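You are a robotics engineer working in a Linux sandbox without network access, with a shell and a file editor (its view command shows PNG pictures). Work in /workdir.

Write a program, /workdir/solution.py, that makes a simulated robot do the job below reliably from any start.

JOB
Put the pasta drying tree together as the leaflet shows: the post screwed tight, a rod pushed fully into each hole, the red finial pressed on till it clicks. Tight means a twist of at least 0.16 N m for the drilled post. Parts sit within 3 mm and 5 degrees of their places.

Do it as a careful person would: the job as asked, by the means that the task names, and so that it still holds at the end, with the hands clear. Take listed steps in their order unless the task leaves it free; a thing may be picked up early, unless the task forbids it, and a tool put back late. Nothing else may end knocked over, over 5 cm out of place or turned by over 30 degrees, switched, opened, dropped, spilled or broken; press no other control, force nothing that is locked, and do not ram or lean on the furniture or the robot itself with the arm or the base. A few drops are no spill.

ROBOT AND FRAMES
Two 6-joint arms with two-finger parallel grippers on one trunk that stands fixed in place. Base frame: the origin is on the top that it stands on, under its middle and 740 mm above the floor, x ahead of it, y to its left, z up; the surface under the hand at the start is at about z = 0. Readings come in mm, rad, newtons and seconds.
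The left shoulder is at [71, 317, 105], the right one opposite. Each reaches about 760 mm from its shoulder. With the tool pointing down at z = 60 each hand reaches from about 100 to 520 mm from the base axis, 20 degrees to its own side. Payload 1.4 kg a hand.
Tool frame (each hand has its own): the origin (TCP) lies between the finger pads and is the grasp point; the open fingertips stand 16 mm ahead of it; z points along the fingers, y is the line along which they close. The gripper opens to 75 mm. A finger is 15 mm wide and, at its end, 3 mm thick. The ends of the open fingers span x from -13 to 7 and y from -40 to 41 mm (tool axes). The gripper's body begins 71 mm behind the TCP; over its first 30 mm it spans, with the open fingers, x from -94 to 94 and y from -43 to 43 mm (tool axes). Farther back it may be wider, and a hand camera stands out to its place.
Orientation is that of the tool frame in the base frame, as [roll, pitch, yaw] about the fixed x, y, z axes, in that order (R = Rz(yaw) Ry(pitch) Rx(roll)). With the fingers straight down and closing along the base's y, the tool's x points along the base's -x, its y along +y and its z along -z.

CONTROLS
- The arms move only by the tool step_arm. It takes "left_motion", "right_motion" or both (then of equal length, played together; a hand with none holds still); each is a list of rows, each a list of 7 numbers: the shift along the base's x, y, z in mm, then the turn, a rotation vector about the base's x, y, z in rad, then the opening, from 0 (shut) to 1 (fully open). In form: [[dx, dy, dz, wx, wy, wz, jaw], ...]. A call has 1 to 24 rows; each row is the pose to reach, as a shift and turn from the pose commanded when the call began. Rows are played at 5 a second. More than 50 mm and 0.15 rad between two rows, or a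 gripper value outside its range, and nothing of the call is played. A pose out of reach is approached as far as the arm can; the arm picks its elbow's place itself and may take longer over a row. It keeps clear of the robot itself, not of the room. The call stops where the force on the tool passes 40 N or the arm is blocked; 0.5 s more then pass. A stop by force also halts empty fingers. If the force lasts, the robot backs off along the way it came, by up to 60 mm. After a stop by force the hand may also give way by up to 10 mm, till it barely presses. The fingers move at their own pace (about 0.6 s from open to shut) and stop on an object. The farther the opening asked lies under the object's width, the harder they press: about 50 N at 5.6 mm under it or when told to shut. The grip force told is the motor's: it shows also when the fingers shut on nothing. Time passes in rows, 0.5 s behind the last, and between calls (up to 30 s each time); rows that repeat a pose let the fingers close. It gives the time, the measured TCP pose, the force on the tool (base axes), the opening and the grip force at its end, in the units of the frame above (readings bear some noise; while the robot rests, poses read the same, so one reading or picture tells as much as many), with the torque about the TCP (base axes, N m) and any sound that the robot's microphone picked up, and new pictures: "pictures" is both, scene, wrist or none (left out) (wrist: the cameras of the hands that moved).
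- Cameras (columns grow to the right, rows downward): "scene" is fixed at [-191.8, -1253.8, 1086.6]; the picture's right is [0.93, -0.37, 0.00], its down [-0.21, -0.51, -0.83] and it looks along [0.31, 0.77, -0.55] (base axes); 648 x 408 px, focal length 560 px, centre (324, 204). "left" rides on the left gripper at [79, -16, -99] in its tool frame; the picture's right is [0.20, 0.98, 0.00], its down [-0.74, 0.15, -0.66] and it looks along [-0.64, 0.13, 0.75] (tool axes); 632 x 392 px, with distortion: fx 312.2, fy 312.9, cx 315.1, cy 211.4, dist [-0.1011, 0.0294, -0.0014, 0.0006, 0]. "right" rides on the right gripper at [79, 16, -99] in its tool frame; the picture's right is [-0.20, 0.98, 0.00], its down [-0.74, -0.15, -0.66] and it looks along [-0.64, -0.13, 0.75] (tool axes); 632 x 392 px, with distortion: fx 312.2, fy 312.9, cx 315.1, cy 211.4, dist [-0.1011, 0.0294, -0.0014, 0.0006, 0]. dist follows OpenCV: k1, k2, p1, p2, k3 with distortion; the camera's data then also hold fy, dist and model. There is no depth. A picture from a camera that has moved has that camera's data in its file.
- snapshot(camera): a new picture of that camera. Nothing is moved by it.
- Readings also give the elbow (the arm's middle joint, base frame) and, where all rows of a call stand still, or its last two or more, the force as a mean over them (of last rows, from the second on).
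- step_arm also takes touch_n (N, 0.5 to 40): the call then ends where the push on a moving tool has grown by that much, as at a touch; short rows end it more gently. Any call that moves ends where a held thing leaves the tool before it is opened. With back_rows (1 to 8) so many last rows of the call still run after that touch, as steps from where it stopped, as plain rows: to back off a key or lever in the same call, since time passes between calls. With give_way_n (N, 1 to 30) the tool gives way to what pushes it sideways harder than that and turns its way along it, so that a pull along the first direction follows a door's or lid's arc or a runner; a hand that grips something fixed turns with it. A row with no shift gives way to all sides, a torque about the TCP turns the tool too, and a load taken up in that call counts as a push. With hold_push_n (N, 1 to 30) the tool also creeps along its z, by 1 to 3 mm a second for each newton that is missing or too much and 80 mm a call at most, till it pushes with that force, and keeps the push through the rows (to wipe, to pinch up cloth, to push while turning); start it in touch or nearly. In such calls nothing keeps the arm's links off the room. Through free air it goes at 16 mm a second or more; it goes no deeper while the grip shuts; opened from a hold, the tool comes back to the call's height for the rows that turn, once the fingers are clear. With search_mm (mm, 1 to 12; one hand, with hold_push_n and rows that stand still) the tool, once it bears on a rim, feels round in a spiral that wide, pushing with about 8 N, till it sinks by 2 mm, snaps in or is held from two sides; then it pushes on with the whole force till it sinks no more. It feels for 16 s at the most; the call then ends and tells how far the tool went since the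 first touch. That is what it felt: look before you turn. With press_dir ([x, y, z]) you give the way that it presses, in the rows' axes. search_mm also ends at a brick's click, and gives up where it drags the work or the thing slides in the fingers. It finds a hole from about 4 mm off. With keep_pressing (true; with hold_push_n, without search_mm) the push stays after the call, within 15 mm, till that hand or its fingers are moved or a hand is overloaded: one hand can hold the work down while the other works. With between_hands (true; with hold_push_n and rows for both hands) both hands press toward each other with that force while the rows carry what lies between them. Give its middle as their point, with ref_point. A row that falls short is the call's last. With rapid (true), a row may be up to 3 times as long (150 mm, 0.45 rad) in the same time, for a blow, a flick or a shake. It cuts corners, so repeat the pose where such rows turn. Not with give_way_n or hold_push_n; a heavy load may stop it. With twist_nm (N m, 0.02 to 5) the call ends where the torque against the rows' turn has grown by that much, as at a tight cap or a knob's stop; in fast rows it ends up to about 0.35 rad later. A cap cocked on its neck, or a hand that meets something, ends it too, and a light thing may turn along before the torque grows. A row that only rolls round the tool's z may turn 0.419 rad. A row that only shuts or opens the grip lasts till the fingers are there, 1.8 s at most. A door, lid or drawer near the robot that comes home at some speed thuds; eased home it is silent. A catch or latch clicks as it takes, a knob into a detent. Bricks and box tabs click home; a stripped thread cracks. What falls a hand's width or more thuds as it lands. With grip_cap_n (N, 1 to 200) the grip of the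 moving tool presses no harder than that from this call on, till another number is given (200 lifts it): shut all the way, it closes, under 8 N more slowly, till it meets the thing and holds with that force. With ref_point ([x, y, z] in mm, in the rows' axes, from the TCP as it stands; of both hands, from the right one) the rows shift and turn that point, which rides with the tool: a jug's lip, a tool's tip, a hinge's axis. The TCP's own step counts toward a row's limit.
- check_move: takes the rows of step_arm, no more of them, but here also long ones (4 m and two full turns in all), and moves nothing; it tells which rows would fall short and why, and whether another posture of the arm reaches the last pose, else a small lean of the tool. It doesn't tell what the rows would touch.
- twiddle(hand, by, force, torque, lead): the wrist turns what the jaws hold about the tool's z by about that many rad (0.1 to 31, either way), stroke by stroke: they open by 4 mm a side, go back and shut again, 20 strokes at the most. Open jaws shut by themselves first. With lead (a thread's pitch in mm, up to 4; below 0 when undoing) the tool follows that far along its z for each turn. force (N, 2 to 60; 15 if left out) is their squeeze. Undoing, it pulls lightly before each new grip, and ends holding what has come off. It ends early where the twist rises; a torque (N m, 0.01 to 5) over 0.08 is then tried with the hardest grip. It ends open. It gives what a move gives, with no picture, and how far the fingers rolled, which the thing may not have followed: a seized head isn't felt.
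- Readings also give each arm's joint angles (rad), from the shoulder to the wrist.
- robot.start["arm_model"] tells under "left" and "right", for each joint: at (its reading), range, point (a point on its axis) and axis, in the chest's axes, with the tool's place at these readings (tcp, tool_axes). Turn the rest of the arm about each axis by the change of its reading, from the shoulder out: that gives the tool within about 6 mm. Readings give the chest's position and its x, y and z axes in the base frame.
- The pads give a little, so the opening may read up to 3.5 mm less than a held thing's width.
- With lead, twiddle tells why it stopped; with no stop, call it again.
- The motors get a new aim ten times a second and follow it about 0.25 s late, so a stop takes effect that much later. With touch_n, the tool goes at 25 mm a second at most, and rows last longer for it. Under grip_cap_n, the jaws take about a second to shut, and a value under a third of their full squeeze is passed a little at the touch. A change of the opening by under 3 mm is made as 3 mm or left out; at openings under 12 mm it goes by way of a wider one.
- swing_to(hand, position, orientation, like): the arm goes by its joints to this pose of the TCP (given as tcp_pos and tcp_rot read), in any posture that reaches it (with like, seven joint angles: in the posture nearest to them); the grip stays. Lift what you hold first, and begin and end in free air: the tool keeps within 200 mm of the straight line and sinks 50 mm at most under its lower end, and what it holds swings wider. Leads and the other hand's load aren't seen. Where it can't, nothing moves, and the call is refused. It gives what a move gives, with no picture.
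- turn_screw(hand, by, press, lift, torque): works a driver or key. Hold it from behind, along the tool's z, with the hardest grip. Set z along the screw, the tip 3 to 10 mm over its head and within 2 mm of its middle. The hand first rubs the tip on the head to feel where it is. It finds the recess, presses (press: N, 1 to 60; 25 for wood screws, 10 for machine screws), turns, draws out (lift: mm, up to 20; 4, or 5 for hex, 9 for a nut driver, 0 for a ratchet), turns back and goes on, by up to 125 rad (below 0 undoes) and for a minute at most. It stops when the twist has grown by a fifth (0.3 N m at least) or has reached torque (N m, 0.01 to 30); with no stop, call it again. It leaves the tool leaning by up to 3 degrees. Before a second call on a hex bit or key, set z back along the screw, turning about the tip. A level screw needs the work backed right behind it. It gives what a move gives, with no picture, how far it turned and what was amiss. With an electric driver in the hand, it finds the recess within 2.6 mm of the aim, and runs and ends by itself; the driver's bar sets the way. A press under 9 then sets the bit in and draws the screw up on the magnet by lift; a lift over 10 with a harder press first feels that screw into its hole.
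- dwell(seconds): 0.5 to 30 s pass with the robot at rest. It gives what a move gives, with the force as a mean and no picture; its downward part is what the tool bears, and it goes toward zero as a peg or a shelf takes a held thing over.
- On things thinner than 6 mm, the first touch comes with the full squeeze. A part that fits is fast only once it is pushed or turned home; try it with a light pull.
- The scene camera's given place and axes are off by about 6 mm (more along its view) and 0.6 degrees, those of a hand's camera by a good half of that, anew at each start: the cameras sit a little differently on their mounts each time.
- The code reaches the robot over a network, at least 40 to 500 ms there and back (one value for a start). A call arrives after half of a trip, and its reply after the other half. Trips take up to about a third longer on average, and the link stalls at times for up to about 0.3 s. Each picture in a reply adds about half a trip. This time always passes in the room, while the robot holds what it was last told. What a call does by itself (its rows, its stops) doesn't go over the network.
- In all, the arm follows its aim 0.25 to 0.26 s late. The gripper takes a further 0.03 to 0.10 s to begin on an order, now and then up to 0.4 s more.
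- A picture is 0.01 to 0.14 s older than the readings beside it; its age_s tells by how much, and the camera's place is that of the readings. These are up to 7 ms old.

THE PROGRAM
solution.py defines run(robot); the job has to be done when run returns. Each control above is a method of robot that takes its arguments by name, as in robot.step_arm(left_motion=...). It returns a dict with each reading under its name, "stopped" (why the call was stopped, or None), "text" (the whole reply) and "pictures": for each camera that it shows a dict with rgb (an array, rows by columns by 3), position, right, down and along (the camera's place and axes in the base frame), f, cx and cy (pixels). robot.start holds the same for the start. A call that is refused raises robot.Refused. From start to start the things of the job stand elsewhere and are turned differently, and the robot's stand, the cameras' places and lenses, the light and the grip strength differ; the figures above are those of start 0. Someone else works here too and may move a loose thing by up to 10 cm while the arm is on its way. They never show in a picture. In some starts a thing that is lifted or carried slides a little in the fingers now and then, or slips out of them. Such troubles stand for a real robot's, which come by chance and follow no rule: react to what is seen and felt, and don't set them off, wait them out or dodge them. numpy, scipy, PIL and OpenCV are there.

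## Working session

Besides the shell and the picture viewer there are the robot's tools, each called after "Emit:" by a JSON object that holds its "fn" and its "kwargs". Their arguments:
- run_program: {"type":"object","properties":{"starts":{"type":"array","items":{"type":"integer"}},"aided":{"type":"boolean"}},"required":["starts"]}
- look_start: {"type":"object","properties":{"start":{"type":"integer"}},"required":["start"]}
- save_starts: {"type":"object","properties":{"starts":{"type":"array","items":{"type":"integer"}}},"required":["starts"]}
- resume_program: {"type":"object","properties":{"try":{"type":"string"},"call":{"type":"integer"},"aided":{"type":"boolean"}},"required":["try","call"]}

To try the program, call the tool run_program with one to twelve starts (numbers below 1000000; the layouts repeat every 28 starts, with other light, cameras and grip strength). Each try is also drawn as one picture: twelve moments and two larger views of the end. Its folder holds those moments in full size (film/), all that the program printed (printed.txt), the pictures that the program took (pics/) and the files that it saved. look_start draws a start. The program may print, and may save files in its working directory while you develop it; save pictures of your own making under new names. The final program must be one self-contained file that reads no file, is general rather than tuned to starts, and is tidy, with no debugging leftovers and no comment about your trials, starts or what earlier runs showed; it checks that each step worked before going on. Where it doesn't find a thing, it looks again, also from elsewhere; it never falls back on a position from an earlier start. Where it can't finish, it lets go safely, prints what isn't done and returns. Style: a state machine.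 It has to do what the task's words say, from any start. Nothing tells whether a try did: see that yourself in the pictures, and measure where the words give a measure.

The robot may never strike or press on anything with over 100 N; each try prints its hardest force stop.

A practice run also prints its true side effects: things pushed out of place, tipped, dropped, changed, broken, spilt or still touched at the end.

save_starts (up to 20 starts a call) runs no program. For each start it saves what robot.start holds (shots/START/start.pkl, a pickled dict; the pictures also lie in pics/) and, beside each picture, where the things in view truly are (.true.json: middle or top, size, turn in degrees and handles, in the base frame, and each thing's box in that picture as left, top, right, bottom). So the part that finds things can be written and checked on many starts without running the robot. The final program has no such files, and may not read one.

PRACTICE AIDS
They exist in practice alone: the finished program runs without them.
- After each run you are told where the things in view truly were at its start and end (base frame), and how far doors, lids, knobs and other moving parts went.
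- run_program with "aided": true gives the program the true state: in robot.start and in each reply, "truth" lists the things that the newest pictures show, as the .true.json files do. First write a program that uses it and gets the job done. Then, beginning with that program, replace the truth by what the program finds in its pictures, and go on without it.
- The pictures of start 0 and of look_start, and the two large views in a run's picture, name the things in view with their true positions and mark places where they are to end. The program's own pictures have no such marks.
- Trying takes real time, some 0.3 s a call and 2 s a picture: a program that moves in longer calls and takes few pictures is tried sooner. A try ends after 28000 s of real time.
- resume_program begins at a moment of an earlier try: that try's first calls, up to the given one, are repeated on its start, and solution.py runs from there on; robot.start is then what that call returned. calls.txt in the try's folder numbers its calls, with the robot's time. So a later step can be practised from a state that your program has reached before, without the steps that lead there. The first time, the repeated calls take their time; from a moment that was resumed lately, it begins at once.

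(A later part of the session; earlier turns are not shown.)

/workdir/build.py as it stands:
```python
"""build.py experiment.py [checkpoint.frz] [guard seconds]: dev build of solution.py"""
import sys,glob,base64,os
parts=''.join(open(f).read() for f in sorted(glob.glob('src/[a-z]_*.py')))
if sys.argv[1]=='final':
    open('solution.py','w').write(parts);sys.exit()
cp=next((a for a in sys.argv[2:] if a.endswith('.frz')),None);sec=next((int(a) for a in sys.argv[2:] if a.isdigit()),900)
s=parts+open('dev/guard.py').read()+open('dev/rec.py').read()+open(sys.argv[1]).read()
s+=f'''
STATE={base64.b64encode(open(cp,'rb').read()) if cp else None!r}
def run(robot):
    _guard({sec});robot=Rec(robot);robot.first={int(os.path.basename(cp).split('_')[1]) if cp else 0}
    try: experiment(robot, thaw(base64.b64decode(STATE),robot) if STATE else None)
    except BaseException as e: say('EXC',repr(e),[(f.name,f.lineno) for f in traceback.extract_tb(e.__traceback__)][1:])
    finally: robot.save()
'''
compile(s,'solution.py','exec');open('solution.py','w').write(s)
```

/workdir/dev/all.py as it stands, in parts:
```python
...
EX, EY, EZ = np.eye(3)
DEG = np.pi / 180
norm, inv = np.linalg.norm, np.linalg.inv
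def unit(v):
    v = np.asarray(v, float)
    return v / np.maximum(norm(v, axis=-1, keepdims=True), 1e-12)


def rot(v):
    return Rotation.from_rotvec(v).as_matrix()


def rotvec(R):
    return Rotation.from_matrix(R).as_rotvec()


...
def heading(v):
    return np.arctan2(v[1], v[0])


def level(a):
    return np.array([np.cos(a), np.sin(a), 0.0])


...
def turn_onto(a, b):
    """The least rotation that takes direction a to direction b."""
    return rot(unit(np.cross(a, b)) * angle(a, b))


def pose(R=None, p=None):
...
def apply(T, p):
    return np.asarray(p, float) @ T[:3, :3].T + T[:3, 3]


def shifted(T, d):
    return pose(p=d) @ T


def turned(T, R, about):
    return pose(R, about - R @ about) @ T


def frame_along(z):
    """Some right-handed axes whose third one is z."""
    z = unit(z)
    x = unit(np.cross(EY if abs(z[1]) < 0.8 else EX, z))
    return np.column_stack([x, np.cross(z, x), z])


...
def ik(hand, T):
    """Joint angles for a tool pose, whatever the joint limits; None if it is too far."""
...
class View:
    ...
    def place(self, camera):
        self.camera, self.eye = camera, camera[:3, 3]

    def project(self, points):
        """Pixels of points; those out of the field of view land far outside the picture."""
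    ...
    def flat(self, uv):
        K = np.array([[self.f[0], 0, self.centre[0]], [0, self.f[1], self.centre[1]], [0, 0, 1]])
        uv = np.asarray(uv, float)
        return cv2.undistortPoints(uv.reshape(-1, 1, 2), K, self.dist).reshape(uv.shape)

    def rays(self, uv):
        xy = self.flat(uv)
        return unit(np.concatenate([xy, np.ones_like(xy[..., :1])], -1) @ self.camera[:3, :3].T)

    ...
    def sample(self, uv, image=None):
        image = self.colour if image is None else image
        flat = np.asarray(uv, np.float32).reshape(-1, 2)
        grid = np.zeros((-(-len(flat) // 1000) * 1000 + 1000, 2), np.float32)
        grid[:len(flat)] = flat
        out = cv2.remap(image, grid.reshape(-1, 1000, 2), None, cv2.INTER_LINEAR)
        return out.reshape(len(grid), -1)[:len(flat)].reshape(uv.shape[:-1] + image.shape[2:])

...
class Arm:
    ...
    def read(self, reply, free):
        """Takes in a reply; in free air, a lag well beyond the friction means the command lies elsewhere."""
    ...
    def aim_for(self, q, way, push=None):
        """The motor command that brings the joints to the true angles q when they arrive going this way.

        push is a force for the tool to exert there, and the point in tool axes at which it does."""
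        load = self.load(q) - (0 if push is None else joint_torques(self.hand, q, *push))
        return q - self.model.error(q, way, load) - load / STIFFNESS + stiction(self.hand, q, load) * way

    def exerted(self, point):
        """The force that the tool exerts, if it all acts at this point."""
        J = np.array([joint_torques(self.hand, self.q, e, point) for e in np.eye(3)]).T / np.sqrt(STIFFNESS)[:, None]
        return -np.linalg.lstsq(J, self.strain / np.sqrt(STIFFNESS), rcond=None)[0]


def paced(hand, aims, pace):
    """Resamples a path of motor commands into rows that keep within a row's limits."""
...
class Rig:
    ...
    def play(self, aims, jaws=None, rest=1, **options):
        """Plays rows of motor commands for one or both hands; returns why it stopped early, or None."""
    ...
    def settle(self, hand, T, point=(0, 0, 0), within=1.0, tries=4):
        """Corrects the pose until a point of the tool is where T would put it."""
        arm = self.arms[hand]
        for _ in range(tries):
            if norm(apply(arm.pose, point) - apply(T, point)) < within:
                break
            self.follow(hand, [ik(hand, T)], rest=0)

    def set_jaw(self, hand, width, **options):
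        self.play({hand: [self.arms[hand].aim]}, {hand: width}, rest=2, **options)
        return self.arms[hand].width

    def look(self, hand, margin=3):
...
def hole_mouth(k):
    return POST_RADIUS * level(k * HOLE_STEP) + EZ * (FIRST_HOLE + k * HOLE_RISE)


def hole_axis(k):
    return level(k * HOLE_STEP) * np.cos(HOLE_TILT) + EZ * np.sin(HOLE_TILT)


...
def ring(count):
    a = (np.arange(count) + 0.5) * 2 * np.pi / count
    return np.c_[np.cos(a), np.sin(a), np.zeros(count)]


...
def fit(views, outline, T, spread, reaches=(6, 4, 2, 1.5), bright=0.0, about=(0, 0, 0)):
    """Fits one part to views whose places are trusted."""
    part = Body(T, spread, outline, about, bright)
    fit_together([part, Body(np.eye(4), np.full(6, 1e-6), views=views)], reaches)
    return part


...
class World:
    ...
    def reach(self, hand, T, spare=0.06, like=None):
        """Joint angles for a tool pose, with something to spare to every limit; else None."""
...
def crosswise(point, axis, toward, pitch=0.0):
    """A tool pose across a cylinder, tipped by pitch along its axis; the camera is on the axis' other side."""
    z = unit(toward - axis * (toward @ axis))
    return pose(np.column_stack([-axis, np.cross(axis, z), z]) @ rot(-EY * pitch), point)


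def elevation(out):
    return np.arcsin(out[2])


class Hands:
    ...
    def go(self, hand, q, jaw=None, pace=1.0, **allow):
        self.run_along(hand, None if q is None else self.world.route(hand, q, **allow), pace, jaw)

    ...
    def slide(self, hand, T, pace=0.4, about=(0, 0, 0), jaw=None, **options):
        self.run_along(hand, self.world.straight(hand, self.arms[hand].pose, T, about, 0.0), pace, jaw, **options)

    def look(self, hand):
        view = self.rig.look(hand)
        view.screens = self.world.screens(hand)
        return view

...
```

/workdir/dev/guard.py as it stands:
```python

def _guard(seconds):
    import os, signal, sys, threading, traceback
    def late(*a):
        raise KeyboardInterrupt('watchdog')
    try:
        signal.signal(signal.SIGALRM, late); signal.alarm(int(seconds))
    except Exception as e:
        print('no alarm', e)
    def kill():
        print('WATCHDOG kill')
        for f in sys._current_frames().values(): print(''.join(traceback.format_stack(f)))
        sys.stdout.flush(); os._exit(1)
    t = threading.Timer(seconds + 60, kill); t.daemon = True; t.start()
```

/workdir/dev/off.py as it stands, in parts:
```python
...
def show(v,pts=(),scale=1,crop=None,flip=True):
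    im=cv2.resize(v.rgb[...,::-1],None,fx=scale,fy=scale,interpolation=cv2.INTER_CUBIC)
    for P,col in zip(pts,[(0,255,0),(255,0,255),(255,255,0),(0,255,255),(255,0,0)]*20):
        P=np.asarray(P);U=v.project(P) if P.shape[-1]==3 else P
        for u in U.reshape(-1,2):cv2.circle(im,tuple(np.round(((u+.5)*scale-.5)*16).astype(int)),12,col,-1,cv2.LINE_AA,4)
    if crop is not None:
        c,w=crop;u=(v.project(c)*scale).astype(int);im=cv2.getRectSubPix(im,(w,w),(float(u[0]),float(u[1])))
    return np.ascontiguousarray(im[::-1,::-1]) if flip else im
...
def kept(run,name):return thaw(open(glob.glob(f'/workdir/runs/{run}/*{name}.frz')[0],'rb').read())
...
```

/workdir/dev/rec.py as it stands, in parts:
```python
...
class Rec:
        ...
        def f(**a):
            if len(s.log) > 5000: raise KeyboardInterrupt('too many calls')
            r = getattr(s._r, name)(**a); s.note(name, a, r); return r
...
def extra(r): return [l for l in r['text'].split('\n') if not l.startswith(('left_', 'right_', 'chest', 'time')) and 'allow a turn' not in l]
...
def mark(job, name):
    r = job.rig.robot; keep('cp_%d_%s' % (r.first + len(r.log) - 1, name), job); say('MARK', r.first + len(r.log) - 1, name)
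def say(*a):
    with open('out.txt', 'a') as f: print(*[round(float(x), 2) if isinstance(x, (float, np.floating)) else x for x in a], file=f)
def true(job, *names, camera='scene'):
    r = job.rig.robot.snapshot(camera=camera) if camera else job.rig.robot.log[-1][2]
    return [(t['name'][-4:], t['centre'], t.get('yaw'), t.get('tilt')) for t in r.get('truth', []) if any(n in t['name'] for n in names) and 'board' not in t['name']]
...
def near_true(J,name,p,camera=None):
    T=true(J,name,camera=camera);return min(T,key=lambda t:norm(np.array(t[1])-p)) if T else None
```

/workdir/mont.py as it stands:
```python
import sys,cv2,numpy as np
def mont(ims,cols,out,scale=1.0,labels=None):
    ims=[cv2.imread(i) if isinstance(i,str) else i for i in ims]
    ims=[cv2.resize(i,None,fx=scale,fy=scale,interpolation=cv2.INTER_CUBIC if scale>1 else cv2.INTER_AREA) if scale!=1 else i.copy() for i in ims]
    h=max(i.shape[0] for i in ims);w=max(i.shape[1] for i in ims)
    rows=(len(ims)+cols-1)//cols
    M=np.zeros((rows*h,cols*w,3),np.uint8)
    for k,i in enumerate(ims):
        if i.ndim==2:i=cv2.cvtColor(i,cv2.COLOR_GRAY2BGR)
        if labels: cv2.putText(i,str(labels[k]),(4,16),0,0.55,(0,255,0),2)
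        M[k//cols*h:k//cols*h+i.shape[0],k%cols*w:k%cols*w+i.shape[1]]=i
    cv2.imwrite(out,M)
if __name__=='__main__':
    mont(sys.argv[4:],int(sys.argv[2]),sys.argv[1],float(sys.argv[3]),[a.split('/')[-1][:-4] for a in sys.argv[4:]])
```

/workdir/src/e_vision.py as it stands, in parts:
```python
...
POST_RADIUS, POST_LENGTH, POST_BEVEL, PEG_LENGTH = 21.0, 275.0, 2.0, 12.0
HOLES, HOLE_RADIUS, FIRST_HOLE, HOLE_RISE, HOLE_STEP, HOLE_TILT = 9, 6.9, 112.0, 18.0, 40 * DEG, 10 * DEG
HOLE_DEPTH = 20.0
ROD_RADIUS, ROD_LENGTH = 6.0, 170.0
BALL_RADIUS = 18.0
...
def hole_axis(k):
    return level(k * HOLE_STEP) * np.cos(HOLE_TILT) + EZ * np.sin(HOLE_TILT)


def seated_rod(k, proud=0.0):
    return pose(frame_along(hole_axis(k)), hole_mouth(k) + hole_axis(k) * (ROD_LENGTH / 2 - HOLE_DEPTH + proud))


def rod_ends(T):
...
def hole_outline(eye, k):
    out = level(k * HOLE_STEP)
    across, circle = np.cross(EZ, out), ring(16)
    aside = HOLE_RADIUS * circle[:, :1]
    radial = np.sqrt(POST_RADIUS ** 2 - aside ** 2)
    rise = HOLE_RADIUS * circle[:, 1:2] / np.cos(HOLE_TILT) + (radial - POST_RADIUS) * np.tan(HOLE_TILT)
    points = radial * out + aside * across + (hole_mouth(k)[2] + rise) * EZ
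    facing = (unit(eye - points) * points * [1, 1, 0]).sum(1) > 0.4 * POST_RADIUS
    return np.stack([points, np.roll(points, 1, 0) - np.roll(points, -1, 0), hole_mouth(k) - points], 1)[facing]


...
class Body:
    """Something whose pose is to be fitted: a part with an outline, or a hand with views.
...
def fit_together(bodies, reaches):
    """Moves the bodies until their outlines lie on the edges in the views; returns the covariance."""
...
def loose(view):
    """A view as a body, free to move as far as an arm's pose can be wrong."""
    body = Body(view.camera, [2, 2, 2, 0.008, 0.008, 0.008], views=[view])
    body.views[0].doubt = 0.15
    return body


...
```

Emit:
{"fn": "resume_program", "kwargs": {"try": "008_start8", "call": 54, "aided": true}}

```text
start 8: the program ran to its end; ended at 126 s after 20 calls; force stops 0; side effects: none; picture: runs/019_start8/film.png
truly, at the start (base frame, mm): pasta tree foot middle [263.0, -108.0, 20.0], turned 64.0 degrees; beech rod middle [300.0, 156.0, 24.0], turned 0.0 degrees; beech rod middle [300.0, 201.0, 24.0], turned 0.0 degrees; beech rod middle [408.0, 215.0, 14.0], turned 87.0 degrees; beech rod middle [239.0, 267.0, 14.0], turned 21.0 degrees; beech rod middle [263.0, 356.0, 14.0], turned -19.0 degrees; beech rod middle [300.0, -346.0, 24.0], turned 0.0 degrees; beech rod middle [392.0, -387.0, 21.0], turned -175.0 degrees; beech rod middle [300.0, -436.0, 24.0], turned 0.0 degrees; beech rod middle [300.0, -481.0, 24.0], turned 0.0 degrees; drilled post middle [343.0, -279.0, 35.0], turned -90.0 degrees; left rod board middle [340.0, 255.0, 12.0], turned -90.0 degrees; right rod board middle [340.0, -375.0, 18.0], turned -90.0 degrees; pasta tree leaflet middle [633.0, -411.0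, 133.0], turned -90.0 degrees; yellow t-shirt middle [548.0, -51.0, 32.0], its own corners (two of the hem, then the upper outer ends) [[469.0, -55.0, 1.0], [541.0, -47.0, 1.0], [597.0, -149.0, 1.0], [493.0, 26.0, 1.0]], the middle of its top edge [632.0, -73.0, 5.0], 21% lying open; t-shirt leaflet middle [229.0, -445.0, -123.0], turned -90.0 degrees
truly, at the end (base frame, mm): pasta tree foot middle [263.0, -108.0, 20.0], turned 64.0 degrees; beech rod middle [300.0, 156.0, 24.0], turned 0.0 degrees; beech rod middle [300.0, 201.0, 24.0], turned 0.0 degrees; beech rod middle [408.0, 215.0, 14.0], turned 87.0 degrees; beech rod middle [239.0, 267.0, 14.0], turned 21.0 degrees; beech rod middle [263.0, 356.0, 14.0], turned -19.0 degrees; beech rod middle [300.0, -346.0, 24.0], turned 0.0 degrees; beech rod middle [392.0, -387.0, 21.0], turned -175.0 degrees; beech rod middle [300.0, -436.0, 24.0], turned 0.0 degrees; beech rod middle [300.0, -481.0, 24.0], turned 0.0 degrees; drilled post middle [343.0, -279.0, 35.0], turned -90.0 degrees; pasta tree leaflet middle [633.0, -411.0, 133.0], turned -90.0 degrees; right rod board middle [340.0, -375.0, 18.0], turned -90.0 degrees; yellow t-shirt middle [548.0, -51.0, 32.0], its own corners (two of the hem, then the upper outer ends) [[469.0, -55.0, 1.0], [541.0, -47.0, 1.0], [597.0, -149.0, 1.0], [493.0, 26.0, 1.0]], the middle of its top edge [632.0, -73.0, 5.0], 21% lying open; left rod board middle [340.0, 255.0, 12.0], turned -90.0 degrees; right draining board middle [565.0, -480.0, -191.0], turned -90.0 degrees
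```

```bash
cd /workdir && ./o; cat > dev/t10.py <<'E'
exec(open('dev/off.py').read())
V,P0=kept('019_start8','views');ims=[];lab=[]
for k,v in V:
    P=fit([v],post_outline,P0,[3,3,3,.01,.01,.03],(5,3,2,1),about=EZ*200).T
    m=apply(P,hole_mouth(k));ax=P[:3,:3]@hole_axis(k);s=unit(np.cross(P[:3,2],ax));u=np.cross(ax,s)
    rings=[m-ax*d+6.2*ring(16)@frame_along(ax).T for d in (0,15)]
    v2=copy.copy(v);v2.rgb=np.clip(270*(v.rgb/255.)**.7,0,255).astype(np.uint8)
    ims.append(show(v2,rings,7,(m,300),flip=False));lab.append('%d s%d u%d %d'%(k,unit(v.eye-m)@s/DEG,unit(v.eye-m)@u/DEG,norm(v.eye-m)))
mont(ims,4,'v/a.png',labels=lab)
F=sorted(glob.glob('runs/019_start8/pics/*_right.png'))[-2:];mont([cv2.imread(f)[::-1,::-1] for f in F],2,'v/b.png')
E
python3 dev/t10.py
```

```text
== runs/019_start8
[0.2 0 1 ]
[0.2 0.7 0.7]
the right arm cant reach
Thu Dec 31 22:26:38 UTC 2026
```

View /workdir/v/a.png

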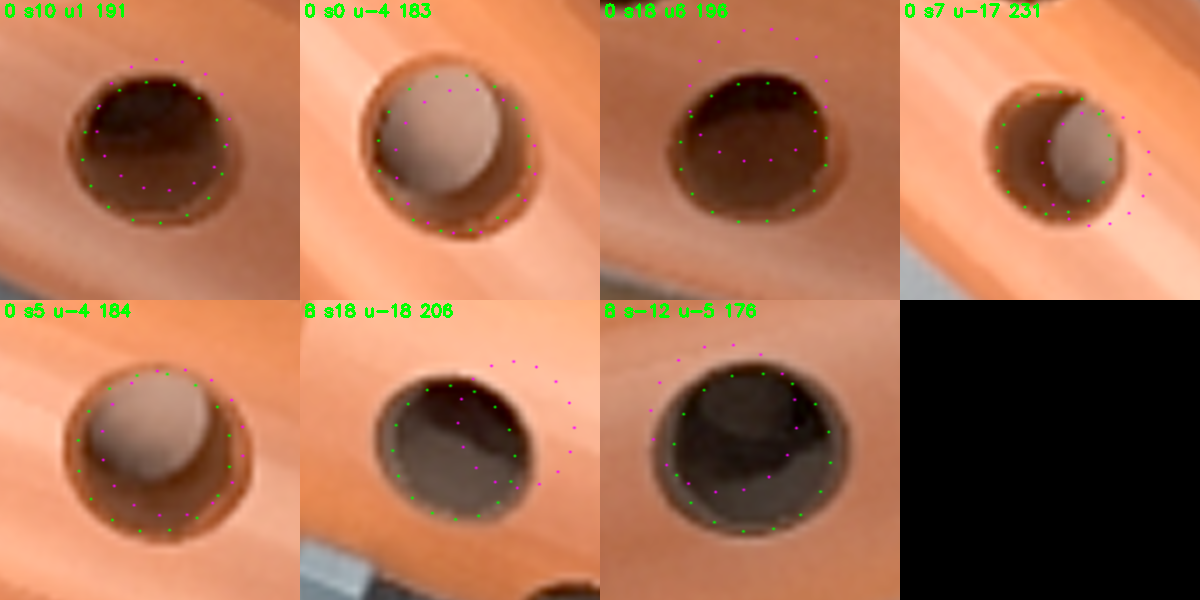

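View /workdir/v/b.png

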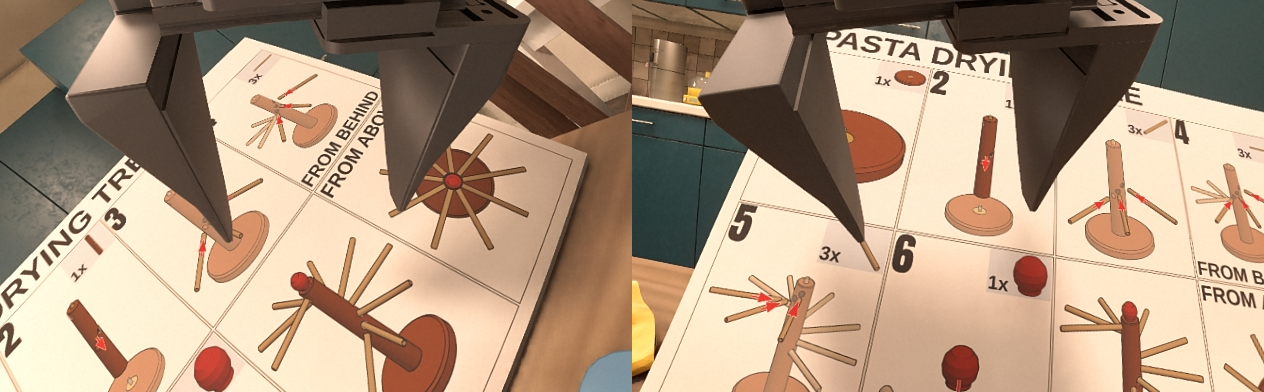

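```bash
cd /workdir && cat > dev/t11.py <<'E'
exec(open('dev/off.py').read())
from scipy.optimize import least_squares
V,P0=kept('019_start8','views');D=[]
for i in (1,3,4):
    v=V[i][1];P=fit([v],post_outline,P0,[3,3,3,.01,.01,.01],(5,3,2,1),about=EZ*200).T
    m=apply(P,hole_mouth(0));c=v.project(m);g=np.stack(np.meshgrid(np.arange(-16,16,.125),np.arange(-16,16,.125)),-1)+c
    col=v.sample(g);r=cv2.GaussianBlur(col[...,2]/(col[...,0]+1),(0,0),2);b=col[...,2]
    lab,n=ndimage.label((r>0.56)&(norm(g-c,axis=-1)<12));M=(lab==1+np.bincount(lab.ravel())[1:].argmax()).astype(np.uint8)
    cn=max(cv2.findContours(M,0,1)[0],key=len)[::4,0];uv=g[cn[:,1],cn[:,0]]
    T=inv(P);e=apply(T,v.eye);rays=v.rays(uv)@T[:3,:3].T
    t=(20.2-e[0])/rays[:,0];at=e+rays*t[:,None];ok=norm(at[:,1:]-[0,112],axis=1)<5.2
    D.append((e,rays[ok],v,uv[ok],P));print(ok.sum(),rotvec(P0[:3,:3].T@P[:3,:3])*1000)
def res(x,R=None):
    o=[]
    for e,rays,*_ in D:
        n=unit(hole_mouth(0)-x[:3]);t=(x[:3]-e)@n/(rays@n);o.append(norm(e+rays*t[:,None]-x[:3],axis=1)-(R or x[3]))
    return np.concatenate(o)
for R in (None,6.):
    s=least_squares(res,[6,0,109,6],args=(R,),loss='soft_l1',f_scale=.2);d=hole_mouth(0)-s.x[:3];print(s.x,norm(d),elevation(unit(d))/DEG,heading(d)/DEG,np.std(s.fun))
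F=sorted(glob.glob('runs/019_start8/pics/*_right.png'))[-2];im=cv2.imread(F)[::-1,::-1][100:265,370:545]
mont([cv2.resize(im,None,fx=4,fy=4,interpolation=cv2.INTER_CUBIC)],1,'v/b.png')
E
python3 dev/t11.py
```

```text
52 [ 0.6 -0.  -2. ]
12 [ 4.   1.9 -0.5]
30 [ 0.6 -0.4 -0.5]
[  7.4   1.5 111.6   2.7] 13.664306935374873 1.877138902737789 -6.336765192602082 0.7578523163845621
[ -1.6  -2.4 111.5   6. ] 22.779056177778884 1.3667477729580948 6.1223516317173745 0.8415380138536264
```

View /workdir/v/b.png

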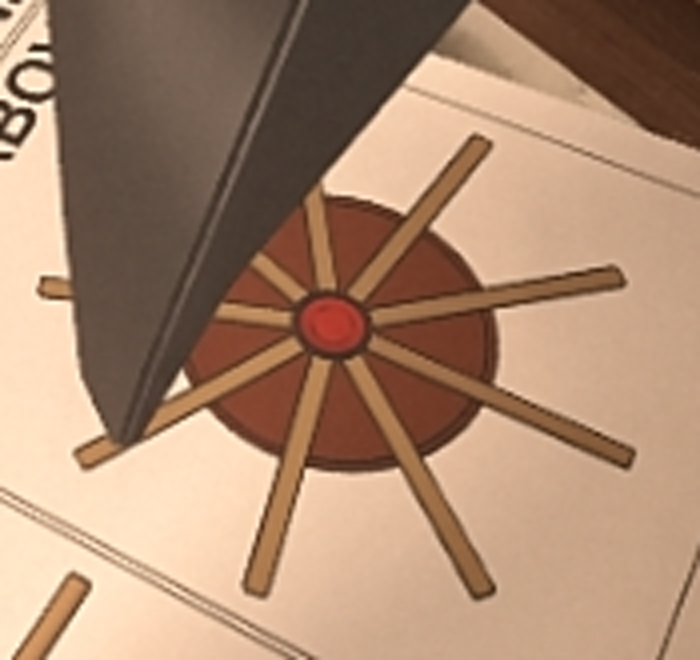

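```bash
cd /workdir && cat > dev/t11.py <<'E'
exec(open('dev/off.py').read())
from scipy.optimize import least_squares
V,P0=kept('019_start8','views');vs=[]
HOLE_TILT=0.
for i in (1,3,4):
    v=V[i][1];P=fit([v],post_outline,P0,[3,3,3,.01,.01,.01],(5,3,2,1),about=EZ*112).T;v.place(inv(P)@v.camera);vs.append(v)
def score(D,t,s,R,keep=False):
    ax=level(s)*np.cos(t)+EZ*np.sin(t);o=ring(48)@frame_along(ax).T;c=hole_mouth(0)-D*ax;tot=0;out=[]
    for v in vs:
        p=c+R*o;d=v.eye-p;at=p+d*((20-p[:,0])/d[:,0])[:,None];ok=norm(at[:,1:]-[0,112],axis=1)<5.6
        tot+=(v.sample(v.project(p-.4*o))[:,2]-v.sample(v.project(p+.4*o))[:,2])[ok].sum()/max(ok.sum(),12);out.append(p[ok])
    return out if keep else tot
S=sorted(((score(D,t*DEG,s*DEG,R),D,t,s,R) for D in range(14,38,1) for t in range(-3,9,1) for s in range(-5,6,1) for R in (5.9,6.3)),reverse=True)
print(np.array(S[:8]));_,D,t,s,R=S[0]
mont([show(v,[p],7,(hole_mouth(0),260),flip=False) for v,p in zip(vs,score(D,t*DEG,s*DEG,R,True))],3,'v/a.png')
tips=np.array([(625,276),(483,140),(np.nan,0),(np.nan,0),(40,287),(79,460),(255,596),(484,596),(632,461)]);ok=~np.isnan(tips[:,0]);a=np.arange(9)*40*DEG
v=V[0][1];un=lambda p:v.flat([631,391]-((np.array(p,float)+.5)/4-.5+[370,100]))
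H=cv2.findHomography(un(tips[ok]),np.c_[np.cos(a),np.sin(a)][ok])[0]
for nm,rim in (('foot',[(340,195),(400,210),(470,262),(498,340),(485,392),(440,449),(350,472),(250,444),(187,365)]),('post',[(293,324),(372,326),(333,290),(333,359)]),('tips',tips[ok])):
    q=cv2.perspectiveTransform(un(rim)[None],H)[0];s=least_squares(lambda x:norm(q-x[:2],axis=1)-x[2],[0,0,.5]);print(nm,s.x*1000,85/s.x[2],21/s.x[2],np.std(s.fun)*160)
E
python3 dev/t11.py
```

```text
[[74.8 30.   0.   0.   5.9]
 [73.7 29.   0.   0.   5.9]
 [73.1 31.   0.   0.   5.9]
 [72.  33.   0.   0.   6.3]
 [71.6 34.   0.   0.   6.3]
 [71.1 29.   0.  -1.   5.9]
 [70.9 30.   0.  -1.   5.9]
 [68.9 35.   0.   0.   6.3]]
foot [  8.    6.7 536.5] 158.44692408285715 39.14571065576471 1.3999277160404746
post [  4.8   5.  132.6] 641.0646301101552 158.38067332133247 0.40848640696529437
tips [  -0.    0. 1000.] 85.00174173652778 21.00043031137745 0.81387906892301
```

View /workdir/v/a.png

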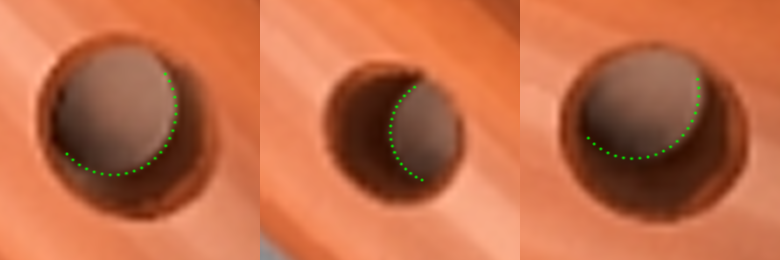

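```bash
cd /workdir
python3 - <<'E'
s=open('src/e_vision.py').read()
s=s.replace("""HOLES, HOLE_RADIUS, FIRST_HOLE, HOLE_RISE, HOLE_STEP, HOLE_TILT = 9, 6.9, 112.0, 18.0, 40 * DEG, 10 * DEG
HOLE_DEPTH = 20.0
""","""HOLES, HOLE_RADIUS, HOLE_DEPTH, FIRST_HOLE, HOLE_RISE, HOLE_STEP = 9, 6.9, 32.0, 112.0, 18.0, 40 * DEG
""").replace("    return level(k * HOLE_STEP) * np.cos(HOLE_TILT) + EZ * np.sin(HOLE_TILT)\n","""    return level(k * HOLE_STEP)


def hole_frame(k):
    \"\"\"Axes at a hole's mouth: x across, y up the post and z out of the hole.\"\"\"
    return pose(np.column_stack([np.cross(EZ, hole_axis(k)), EZ, hole_axis(k)]), hole_mouth(k))
""").replace("    return pose(frame_along(hole_axis(k)), hole_mouth(k) + hole_axis(k) * (ROD_LENGTH / 2 - HOLE_DEPTH + proud))","    return hole_frame(k) @ pose(p=EZ * (ROD_LENGTH / 2 - HOLE_DEPTH + proud))")
s=s.replace("    rise = HOLE_RADIUS * circle[:, 1:2] / np.cos(HOLE_TILT) + (radial - POST_RADIUS) * np.tan(HOLE_TILT)\n","").replace("(hole_mouth(k)[2] + rise)","(hole_mouth(k)[2] + HOLE_RADIUS * circle[:, 1:2])")
open('src/e_vision.py','w').write(s)
E
cat > dev/e7.py <<'E'
def experiment(robot, J):
    rig,W,A=J.rig,J.world,J.arms;h='left';o='right';a=A[h];b=A[o];k=6
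    d=J.grip[:3,2]*[1,0,1];J.grip=pose(turn_onto(J.grip[:3,2],d)@J.grip[:3,:3],J.grip[:3,3]*[1,0,1]);P0,G0=J.post,J.grip;HF=(P0@hole_frame(k))[:3,:3];tip=apply(G0,-EZ*85)
    def measure(tag,reaches=(9,4,2,1.5)):
        C=[loose(J.look(h)),loose(J.look(o))]
        post=Body(P0,[3,3,2,.008,.008,.04],post_outline,EZ*200);rod=Body(a.pose@G0,[1,1,3,.02,.02,1e-4],rod_outline,bright=1.,carrier=C[0]);B=[post,rod]+C
        cov=fit_together(B,reaches);X=inv(post.T@hole_frame(k))@rod.T
        p=true(J,'post',camera=None);r=near_true(J,'rod',rod.T[:3,3])
        say(tag,'tip',apply(X,-EZ*85),'kin',apply(inv(P0@hole_frame(k))@a.pose,tip),'dir',X[:2,2]*1000,post.share,rod.share,'F',a.exerted(tip),p,r,'depth',106-norm(np.subtract(p[0][1],r[1])[:2]))
        return apply(X,-EZ*85)
    T=turned(a.pose,turn_onto((a.pose@G0)[:3,2],HF[:,2]),apply(a.pose,tip));J.slide(h,T,.2,rest=2);t=measure('first')
    for i in range(3):
        T=shifted(T,-HF[:,1]*t[1]);J.slide(h,T,.2,rest=2);t=measure('hover')
        if abs(t[1])<0.5:break
    mark(J,'hover');rig.touching.add(h);c=a.command.copy()
    for x,d in ((0,8),(3,12),(-3,12),(0,18),(0,24),(0,30),(0,36),(0,42)):
        rig.play({h:paced(h,np.array([a.aim,ik(h,shifted(c,HF@[x,0,-d]))]),.1)});measure((x,d))
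    mark(J,'in')
E
python3 build.py dev/e7.py runs/014_start3/cp_369_hover.frz 300
```

```text
(no output)
```

Emit:
{"fn": "resume_program", "kwargs": {"try": "014_start3", "call": 369, "aided": true}}

```text
start 3: the program ran to its end; ended at 662 s after 36 calls; force stops 0; side effects: pt arm is still touched; picture: runs/020_start3/film.png
truly, at the start (base frame, mm): pasta tree foot middle [363.0, 230.0, 20.0], turned 2.0 degrees; beech rod middle [311.0, 414.0, 24.0], turned 0.0 degrees; beech rod middle [451.0, 445.0, 14.0], turned 92.0 degrees; beech rod middle [311.0, 504.0, 24.0], turned 0.0 degrees; beech rod middle [311.0, 549.0, 24.0], turned 0.0 degrees; beech rod middle [311.0, 594.0, 24.0], turned 0.0 degrees; beech rod middle [323.0, -93.0, 24.0], turned 2.0 degrees; beech rod middle [324.0, -138.0, 24.0], turned 2.0 degrees; beech rod middle [326.0, -183.0, 24.0], turned 2.0 degrees; beech rod middle [327.0, -228.0, 24.0], turned 2.0 degrees; drilled post middle [364.0, -25.0, 35.0], turned -88.0 degrees; red finial middle [578.0, 444.0, 18.0], turned -135.0 degrees; right rod board middle [364.0, -121.0, 18.0], turned -88.0 degrees; yellow t-shirt middle [598.0, 199.0, 32.0], its own corners (two of the hem, then the upper outer ends) [[519.0, 195.0, 1.0], [591.0, 203.0, 1.0], [647.0, 101.0, 1.0], [543.0, 276.0, 1.0]], the middle of its top edge [682.0, 177.0, 5.0], 21% lying open; left rod board middle [351.0, 514.0, 12.0], turned -90.0 degrees; pasta tree leaflet middle [665.0, -150.0, 133.0], turned -96.0 degrees
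truly, at the end (base frame, mm): pasta tree foot middle [294.0, 241.0, 27.0], turned -89.0 degrees; beech rod middle [312.0, 413.0, 24.0], turned 0.0 degrees; beech rod middle [450.0, 444.0, 14.0], turned 92.0 degrees; beech rod middle [311.0, 316.0, 256.0], turned -101.0 degrees; beech rod middle [311.0, 548.0, 24.0], turned 0.0 degrees; beech rod middle [311.0, 593.0, 24.0], turned 0.0 degrees; beech rod middle [323.0, -100.0, 24.0], turned 2.0 degrees; beech rod middle [324.0, -145.0, 24.0], turned 2.0 degrees; beech rod middle [326.0, -190.0, 24.0], turned 2.0 degrees; beech rod middle [327.0, -235.0, 24.0], turned 2.0 degrees; drilled post middle [292.0, 225.0, 174.0], turned -74.0 degrees; red finial middle [578.0, 444.0, 18.0], turned -135.0 degrees; left rod board middle [351.0, 513.0, 12.0], turned -90.0 degrees; yellow t-shirt middle [598.0, 199.0, 32.0], its own corners (two of the hem, then the upper outer ends) [[519.0, 195.0, 1.0], [591.0, 203.0, 1.0], [647.0, 101.0, 1.0], [543.0, 276.0, 1.0]], the middle of its top edge [682.0, 177.0, 5.0], 21% lying open; right rod board middle [364.0, -128.0, 18.0], turned -88.0 degrees
```

```bash
cd /workdir && ./o
```

```text
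== runs/020_start3
first tip [2.6 2.9 4 ] kin [ 0.8 -0.4 3.6] dir [21.9 10.1] 0.89 0.95 F [-0 -0 -0.] [(post [296 241 168] -76 0)] ( rod [322 348 248] -104 77) depth -4.11
hover tip [ 2 -2.8 4.3] kin [-0.1 -5.7 3 ] dir [18.3 3.5] 0.94 0.94 F [-0 -0 -0.] [(post [296 241 168] -76 0)] ( rod [323 348 242] -104 76) depth -4.35
hover tip [2.9 5 6.4] kin [0.3 1.4 4.5] dir [26.2 16 ] 0.88 0.95 F [-0 -0 -0.] [(post [296 241 168] -76 0)] ( rod [322 349 251] -104 77) depth -5.09
hover tip [ 3.1 -1.7 4.4] kin [ 1.4 -4.5 2.3] dir [8 5.2] 0.91 0.87 F [-0 -0 -0.] [(post [296 241 168] -76 0)] ( rod [322 347 243] -104 77) depth -3.14
MARK 381 hover
(0 8) tip [ 2.2 -0.2 -2 ] kin [ 1.2 -3.3 -4.6] dir [19.9 17.3] 0.91 0.87 F [ 1.4 -1.5 0.1] [(post [296 241 168] -76 0)] ( rod [321 341 246] -104 77) depth 2.92
(3 12) tip [ 2 -0.2 -0.8] kin [ 2.5 -2.8 -4.2] dir [43.6 16.7] 0.9 0.9 F [-0.2 -1 -0.1] [(post [295 242 168] -75 0)] ( rod [317 342 246] -103 78) depth 3.61
(-3 12) tip [ 0.4 1.5 -2.9] kin [-1 -2 -7.5] dir [31.3 13.6] 0.85 0.9 F [ 4.2 -3.2 0.1] [(post [296 239 169] -76 1)] ( rod [320 337 248] -103 78) depth 5.1
(0 18) tip [ 0.6 -0.3 -4 ] kin [ -0.1 -1.2 -10.3] dir [45.5 3.9] 0.92 0.92 F [ 0.1 -1.2 -0.4] [(post [295 237 169] -75 2)] ( rod [318 335 249] -103 78) depth 5.34
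(0 24) tip [-0.3 0.9 -6.8] kin [ -0.5 -0.2 -14 ] dir [12.9 15.7] 0.79 0.86 F [ 0.3 -1.9 -0.7] [(post [295 235 170] -75 3)] ( rod [316 332 250] -102 78) depth 6.75
(0 30) tip [ -2.8 3 -11.9] kin [ -0.3 1 -19.4] dir [37.8 31 ] 0.55 0.83 F [ 0.9 -2.5 -0.9] [(post [294 232 171] -75 4)] ( rod [314 327 252] -102 79) depth 8.92
(0 36) tip [ -2.6 2.6 -23.5] kin [ 0.4 2.5 -25.5] dir [43.5 36.6] 0.4 0.84 F [ 0.8 -2.5 -0.9] [(post [293 228 173] -74 5)] ( rod [312 321 254] -101 79) depth 11.08
(0 42) tip [ -3.8 5.5 -23.3] kin [ -0.3 3.9 -30.4] dir [62 40.] 0.42 0.91 F [-0.8 -1.8 -1.4] [(post [292 225 174] -74 6)] ( rod [311 316 256] -101 80) depth 13.04
MARK 405 in
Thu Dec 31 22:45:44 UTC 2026
```

```bash
cd /workdir && cat > dev/e8.py <<'E'
def experiment(robot, J):
    rig,W,A=J.rig,J.world,J.arms;h='left';o='right';a=A[h];b=A[o];k=6
    axis=J.post[:3,:3]@hole_axis(k)
    def tr():
        p=true(J,'post',camera=o);r=near_true(J,'rod',a.pose[:3,3]);return p,r,106-norm(np.subtract(p[0][1],r[1])[:2]).round(1)
    rig.touching.add(h);rig.play({h:paced(h,np.array([a.aim,ik(h,shifted(a.command,-axis*9))]),.1)});say(tr())
    c=apply(J.post,EZ*220);H=crosswise(c,W.up,axis,0.1)
    J.go(o,W.reach(o,H@pose(p=-EZ*70)),jaw=75);v=J.look(o);f=fit([v],post_outline,J.post,[4,4,2,.005,.005,.04],(8,4,2));say(f.T[:3,3]-J.post[:3,3],f.share)
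    c=apply(f.T,EZ*220);H=crosswise(c,W.up,axis,0.1);J.slide(o,H);rig.settle(o,H);rig.touching.add(o);say(rig.set_jaw(o,0),tr())
    mark(J,'held');qa,qb=a.q.copy(),b.q.copy();Ta,Tb=a.pose.copy(),b.pose.copy();tip=apply(J.grip,-EZ*85);d=0
    for F in (0,2,3,4,5,6,7,8,10,12,14,16,8,0):
        R={h:a.aim_for(ik(h,shifted(Ta,-axis*d)),np.zeros(6),(-axis*F,tip)),o:b.aim_for(qb,np.zeros(6),(axis*F*.8,[0,0,0]))}
        why=rig.play({x:np.linspace(A[x].aim,R[x],5)[1:] for x in R},rest=3);d=(apply(b.pose,[0,0,0])-Tb[:3,3]-apply(a.pose,tip)+apply(Ta,tip))@axis
        say(F,'a',(a.pose-Ta)[:3,3],rotvec(a.pose[:3,:3]@Ta[:3,:3].T)*1000,'b',(b.pose-Tb)[:3,3],'in',d,a.exerted(tip),extra(rig.reply)[1:],tr())
    rig.set_jaw(h,40);rig.set_jaw(o,75);say(tr());mark(J,'pushed')
E
python3 build.py dev/e8.py runs/020_start3/cp_381_hover.frz 300
```

```text
(no output)
```

Emit:
{"fn": "resume_program", "kwargs": {"try": "020_start3", "call": 381, "aided": true}}

```text
start 3: the program ran to its end; ended at 693 s after 40 calls; force stops 0; side effects: none; picture: runs/021_start3/film.png
truly, at the start (base frame, mm): pasta tree foot middle [363.0, 230.0, 20.0], turned 2.0 degrees; beech rod middle [311.0, 414.0, 24.0], turned 0.0 degrees; beech rod middle [451.0, 445.0, 14.0], turned 92.0 degrees; beech rod middle [311.0, 504.0, 24.0], turned 0.0 degrees; beech rod middle [311.0, 549.0, 24.0], turned 0.0 degrees; beech rod middle [311.0, 594.0, 24.0], turned 0.0 degrees; beech rod middle [323.0, -93.0, 24.0], turned 2.0 degrees; beech rod middle [324.0, -138.0, 24.0], turned 2.0 degrees; beech rod middle [326.0, -183.0, 24.0], turned 2.0 degrees; beech rod middle [327.0, -228.0, 24.0], turned 2.0 degrees; drilled post middle [364.0, -25.0, 35.0], turned -88.0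 degrees; red finial middle [578.0, 444.0, 18.0], turned -135.0 degrees; right rod board middle [364.0, -121.0, 18.0], turned -88.0 degrees; yellow t-shirt middle [598.0, 199.0, 32.0], its own corners (two of the hem, then the upper outer ends) [[519.0, 195.0, 1.0], [591.0, 203.0, 1.0], [647.0, 101.0, 1.0], [543.0, 276.0, 1.0]], the middle of its top edge [682.0, 177.0, 5.0], 21% lying open; left rod board middle [351.0, 514.0, 12.0], turned -90.0 degrees; pasta tree leaflet middle [665.0, -150.0, 133.0], turned -96.0 degrees
truly, at the end (base frame, mm): pasta tree foot middle [295.0, 241.0, 20.0], turned -91.0 degrees; beech rod middle [312.0, 413.0, 24.0], turned 0.0 degrees; beech rod middle [450.0, 444.0, 14.0], turned 92.0 degrees; beech rod middle [319.0, 340.0, 239.0], turned -104.0 degrees; beech rod middle [311.0, 548.0, 24.0], turned 0.0 degrees; beech rod middle [311.0, 593.0, 24.0], turned 0.0 degrees; beech rod middle [323.0, -100.0, 24.0], turned 2.0 degrees; beech rod middle [324.0, -145.0, 24.0], turned 2.0 degrees; beech rod middle [326.0, -190.0, 24.0], turned 2.0 degrees; beech rod middle [327.0, -235.0, 24.0], turned 2.0 degrees; drilled post middle [295.0, 241.0, 168.0], turned -76.0 degrees; red finial middle [578.0, 444.0, 18.0], turned -135.0 degrees; left rod board middle [351.0, 513.0, 12.0], turned -90.0 degrees; yellow t-shirt middle [598.0, 199.0, 32.0], its own corners (two of the hem, then the upper outer ends) [[519.0, 195.0, 1.0], [591.0, 203.0, 1.0], [647.0, 101.0, 1.0], [543.0, 276.0, 1.0]], the middle of its top edge [682.0, 177.0, 5.0], 21% lying open; right rod board middle [364.0, -128.0, 18.0], turned -88.0 degrees
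```

```bash
cd /workdir && ./o
```

```text
== runs/021_start3
([(post [296 241 168] -76 0)] ( rod [320 341 246] -104 78) (3.200000000000003))
[-0.6 2 1.3] 0.92
41.2 ([(post [296 241 168] -76 0)] ( rod [320 341 246] -104 78) (3.200000000000003))
MARK 390 held
0 a [-0.3 0.9 0.2] [0.2 0 4.7] b [-1.4 0.7 0.9] in -0.46 [-0 -0 -0.] [] ([(post [296 241 168] -76 0)] ( rod [320 341 246] -104 78) (3.200000000000003))
2 a [-0.1 0.9 0 ] [-0.5 1 3.8] b [-0.7 0.3 0.5] in -0.8 [-2.1 -0.1 -0.1] [] ([(post [296 241 168] -76 0)] ( rod [320 341 246] -104 78) (3.200000000000003))
3 a [ 0.1 0.5 -0.4] [-0.9 1.6 -1.4] b [-1.6 0.9 0.7] in -0.06 [-1.2 -1.6 -0.1] [] ([(post [295 241 168] -76 0)] ( rod [320 341 246] -104 78) (2.9000000000000057))
4 a [ 0.2 0.5 -0.1] [ 0.3 1.4 -0.8] b [-0.9 0.7 0.6] in -0.04 [-1.2 -2.7 0 ] [] ([(post [295 241 168] -76 0)] ( rod [320 341 246] -104 78) (2.9000000000000057))
5 a [-0.3 0.3 0.7] [ 2.5 -0.2 1.5] b [-0.6 0.6 0.7] in 0.21 [-0.9 -3.9 -0.1] [] ([(post [295 241 168] -76 0)] ( rod [320 341 246] -104 78) (2.9000000000000057))
6 a [-0.1 -0.1 0.4] [-1.8 1.6 -2 ] b [-0 0.4 0.7] in 0.49 [-1.4 -4.6 0 ] [] ([(post [296 241 168] -76 0)] ( rod [320 341 246] -104 78) (3.200000000000003))
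7 a [-0.8 -0.3 1.1] [-1 -1 -0.3] b [0.1 0.2 0.7] in 0.73 [ 0.6 -6.9 -0.1] [] ([(post [296 241 168] -76 0)] ( rod [320 341 245] -104 78) (3.200000000000003))
8 a [-0.7 -0.7 1.3] [-1.6 -2.7 -0.1] b [0.6 0 0.6] in 1.02 [-0.5 -7.2 -0.1] [] ([(post [296 241 168] -76 0)] ( rod [320 341 245] -104 78) (3.200000000000003))
10 a [-0.8 -0.2 1.2] [ 3.7 -2.3 2.8] b [ 0.7 -0.1 0.1] in 0.5 [-0.6 -9.4 -0 ] [] ([(post [296 241 168] -76 0)] ( rod [320 340 245] -104 78) (4.099999999999994))
12 a [-0.7 -0.1 0.9] [ 1.1 -2.3 4.4] b [ 0.7 -0.1 0.1] in 0.35 [-2.7 -9.9 -0.2] [] ([(post [296 241 168] -76 0)] ( rod [320 340 245] -104 78) (4.099999999999994))
14 a [-0.7 -0.1 0.7] [ 2.7 -1 3.6] b [ 0.7 -0.1 0.1] in 0.35 [ -3.5 -11.5 -0.1] [] ([(post [296 241 168] -76 0)] ( rod [320 340 245] -104 78) (4.099999999999994))
16 a [-0.8 -0.1 -0.1] [4.6 3.2 2.2] b [ 0.3 -0.1 0.3] in 0.34 [ -3 -13.8 0 ] [] ([(post [295 241 168] -76 0)] ( rod [320 340 245] -104 78) (3.9000000000000057))
8 a [-0.7 -0.5 0.5] [-0.4 -1.1 -2.9] b [0.2 0 0.3] in 0.76 [ 0.7 -7.9 -0 ] [] ([(post [295 241 168] -76 0)] ( rod [320 340 245] -104 78) (3.9000000000000057))
0 a [-0.6 0.1 -0.2] [-2.8 -0.3 0.2] b [-1 0.5 0.5] in 0.26 [ 0.3 -0.2 0 ] [] ([(post [295 241 168] -76 0)] ( rod [319 340 246] -104 78) (4.099999999999994))
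([(post [295 241 168] -76 0)] ( rod [319 340 239] -104 78) (4.099999999999994))
MARK 421 pushed
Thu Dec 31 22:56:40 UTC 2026
```

```bash
cd /workdir && cat > dev/e8.py <<'E'
def experiment(robot, J):
    rig,W,A=J.rig,J.world,J.arms;h='left';o='right';a=A[h];b=A[o];k=6
    HF=(J.post@hole_frame(k))[:3,:3];axis=HF[:,2]
    def tr():
        p=true(J,'post',camera=o);r=near_true(J,'rod',a.pose[:3,3]);return p,r,round(106-norm(np.subtract(p[0][1],r[1])[:2]).item(),1)
    qa,qb=a.q.copy(),b.q.copy();Ta,Tb=a.pose.copy(),b.pose.copy();tip=apply(J.grip,-EZ*85);S={'d':0}
    def go(F,turns,tag,lead=0):
        T=shifted(Ta,-axis*S['d']);rows=[a.aim_for(ik(h,turned(T,rot(HF@w),apply(T,tip))),np.zeros(6),(-axis*F,tip)) for w in turns]
        rows=paced(h,np.array([a.aim]+rows),.25);e=b.aim_for(ik(o,shifted(Tb,axis*lead)),np.zeros(6),(axis*F,[0,0,0]))
        why=rig.play({h:rows,o:np.linspace(b.aim,e,min(5,len(rows)+1))[1:]},rest=3);S['d']=(apply(b.pose,[0,0,0])-Tb[:3,3]-apply(a.pose,tip)+apply(Ta,tip))@axis
        say(tag,F,'a',(a.pose-Ta)[:3,3]@HF,rotvec(a.pose[:3,:3]@Ta[:3,:3].T)@HF*1000,'b',(b.pose-Tb)[:3,3]@HF,'in',S['d'],a.exerted(tip)@HF,extra(rig.reply)[1:],tr())
    Z=[np.zeros(3)]
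    go(7,Z,'plain')
    for amp in (.03,.06):go(7,list(amp*ring(10))+Z,'cone')
    go(7,[EZ*.15,-EZ*.15]+Z,'twist');go(12,Z,'plain');go(12,list(.05*ring(10))+Z,'cone')
    for F,l in ((15,2),(17,3),(18,4),(19,5),(20,6),(20,8),(20,8),(8,0),(0,0)):go(F,Z,'plain',l)
    rig.set_jaw(h,40);rig.set_jaw(o,75);say(tr());mark(J,'pushed')
E
python3 build.py dev/e8.py runs/021_start3/cp_390_held.frz 300
```

```text
(no output)
```

Emit:
{"fn": "resume_program", "kwargs": {"try": "021_start3", "call": 390, "aided": true}}

```text
start 3: the program ran to its end; ended at 705 s after 34 calls; force stops 0; side effects: none; picture: runs/022_start3/film.png
truly, at the start (base frame, mm): pasta tree foot middle [363.0, 230.0, 20.0], turned 2.0 degrees; beech rod middle [311.0, 414.0, 24.0], turned 0.0 degrees; beech rod middle [451.0, 445.0, 14.0], turned 92.0 degrees; beech rod middle [311.0, 504.0, 24.0], turned 0.0 degrees; beech rod middle [311.0, 549.0, 24.0], turned 0.0 degrees; beech rod middle [311.0, 594.0, 24.0], turned 0.0 degrees; beech rod middle [323.0, -93.0, 24.0], turned 2.0 degrees; beech rod middle [324.0, -138.0, 24.0], turned 2.0 degrees; beech rod middle [326.0, -183.0, 24.0], turned 2.0 degrees; beech rod middle [327.0, -228.0, 24.0], turned 2.0 degrees; drilled post middle [364.0, -25.0, 35.0], turned -88.0 degrees; red finial middle [578.0, 444.0, 18.0], turned -135.0 degrees; right rod board middle [364.0, -121.0, 18.0], turned -88.0 degrees; yellow t-shirt middle [598.0, 199.0, 32.0], its own corners (two of the hem, then the upper outer ends) [[519.0, 195.0, 1.0], [591.0, 203.0, 1.0], [647.0, 101.0, 1.0], [543.0, 276.0, 1.0]], the middle of its top edge [682.0, 177.0, 5.0], 21% lying open; left rod board middle [351.0, 514.0, 12.0], turned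 -90.0 degrees; pasta tree leaflet middle [665.0, -150.0, 133.0], turned -96.0 degrees
truly, at the end (base frame, mm): pasta tree foot middle [297.0, 242.0, 20.0], turned -89.0 degrees; beech rod middle [312.0, 413.0, 24.0], turned 0.0 degrees; beech rod middle [450.0, 444.0, 14.0], turned 92.0 degrees; beech rod middle [314.0, 314.0, 245.0], turned -104.0 degrees; beech rod middle [311.0, 548.0, 24.0], turned 0.0 degrees; beech rod middle [311.0, 593.0, 24.0], turned 0.0 degrees; beech rod middle [323.0, -100.0, 24.0], turned 2.0 degrees; beech rod middle [324.0, -145.0, 24.0], turned 2.0 degrees; beech rod middle [326.0, -190.0, 24.0], turned 2.0 degrees; beech rod middle [327.0, -235.0, 24.0], turned 2.0 degrees; drilled post middle [297.0, 242.0, 168.0], turned -74.0 degrees; red finial middle [578.0, 444.0, 18.0], turned -135.0 degrees; left rod board middle [351.0, 513.0, 12.0], turned -90.0 degrees; yellow t-shirt middle [598.0, 199.0, 32.0], its own corners (two of the hem, then the upper outer ends) [[519.0, 195.0, 1.0], [591.0, 203.0, 1.0], [647.0, 101.0, 1.0], [543.0, 276.0, 1.0]], the middle of its top edge [682.0, 177.0, 5.0], 21% lying open; right rod board middle [364.0, -128.0, 18.0], turned -88.0 degrees
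```

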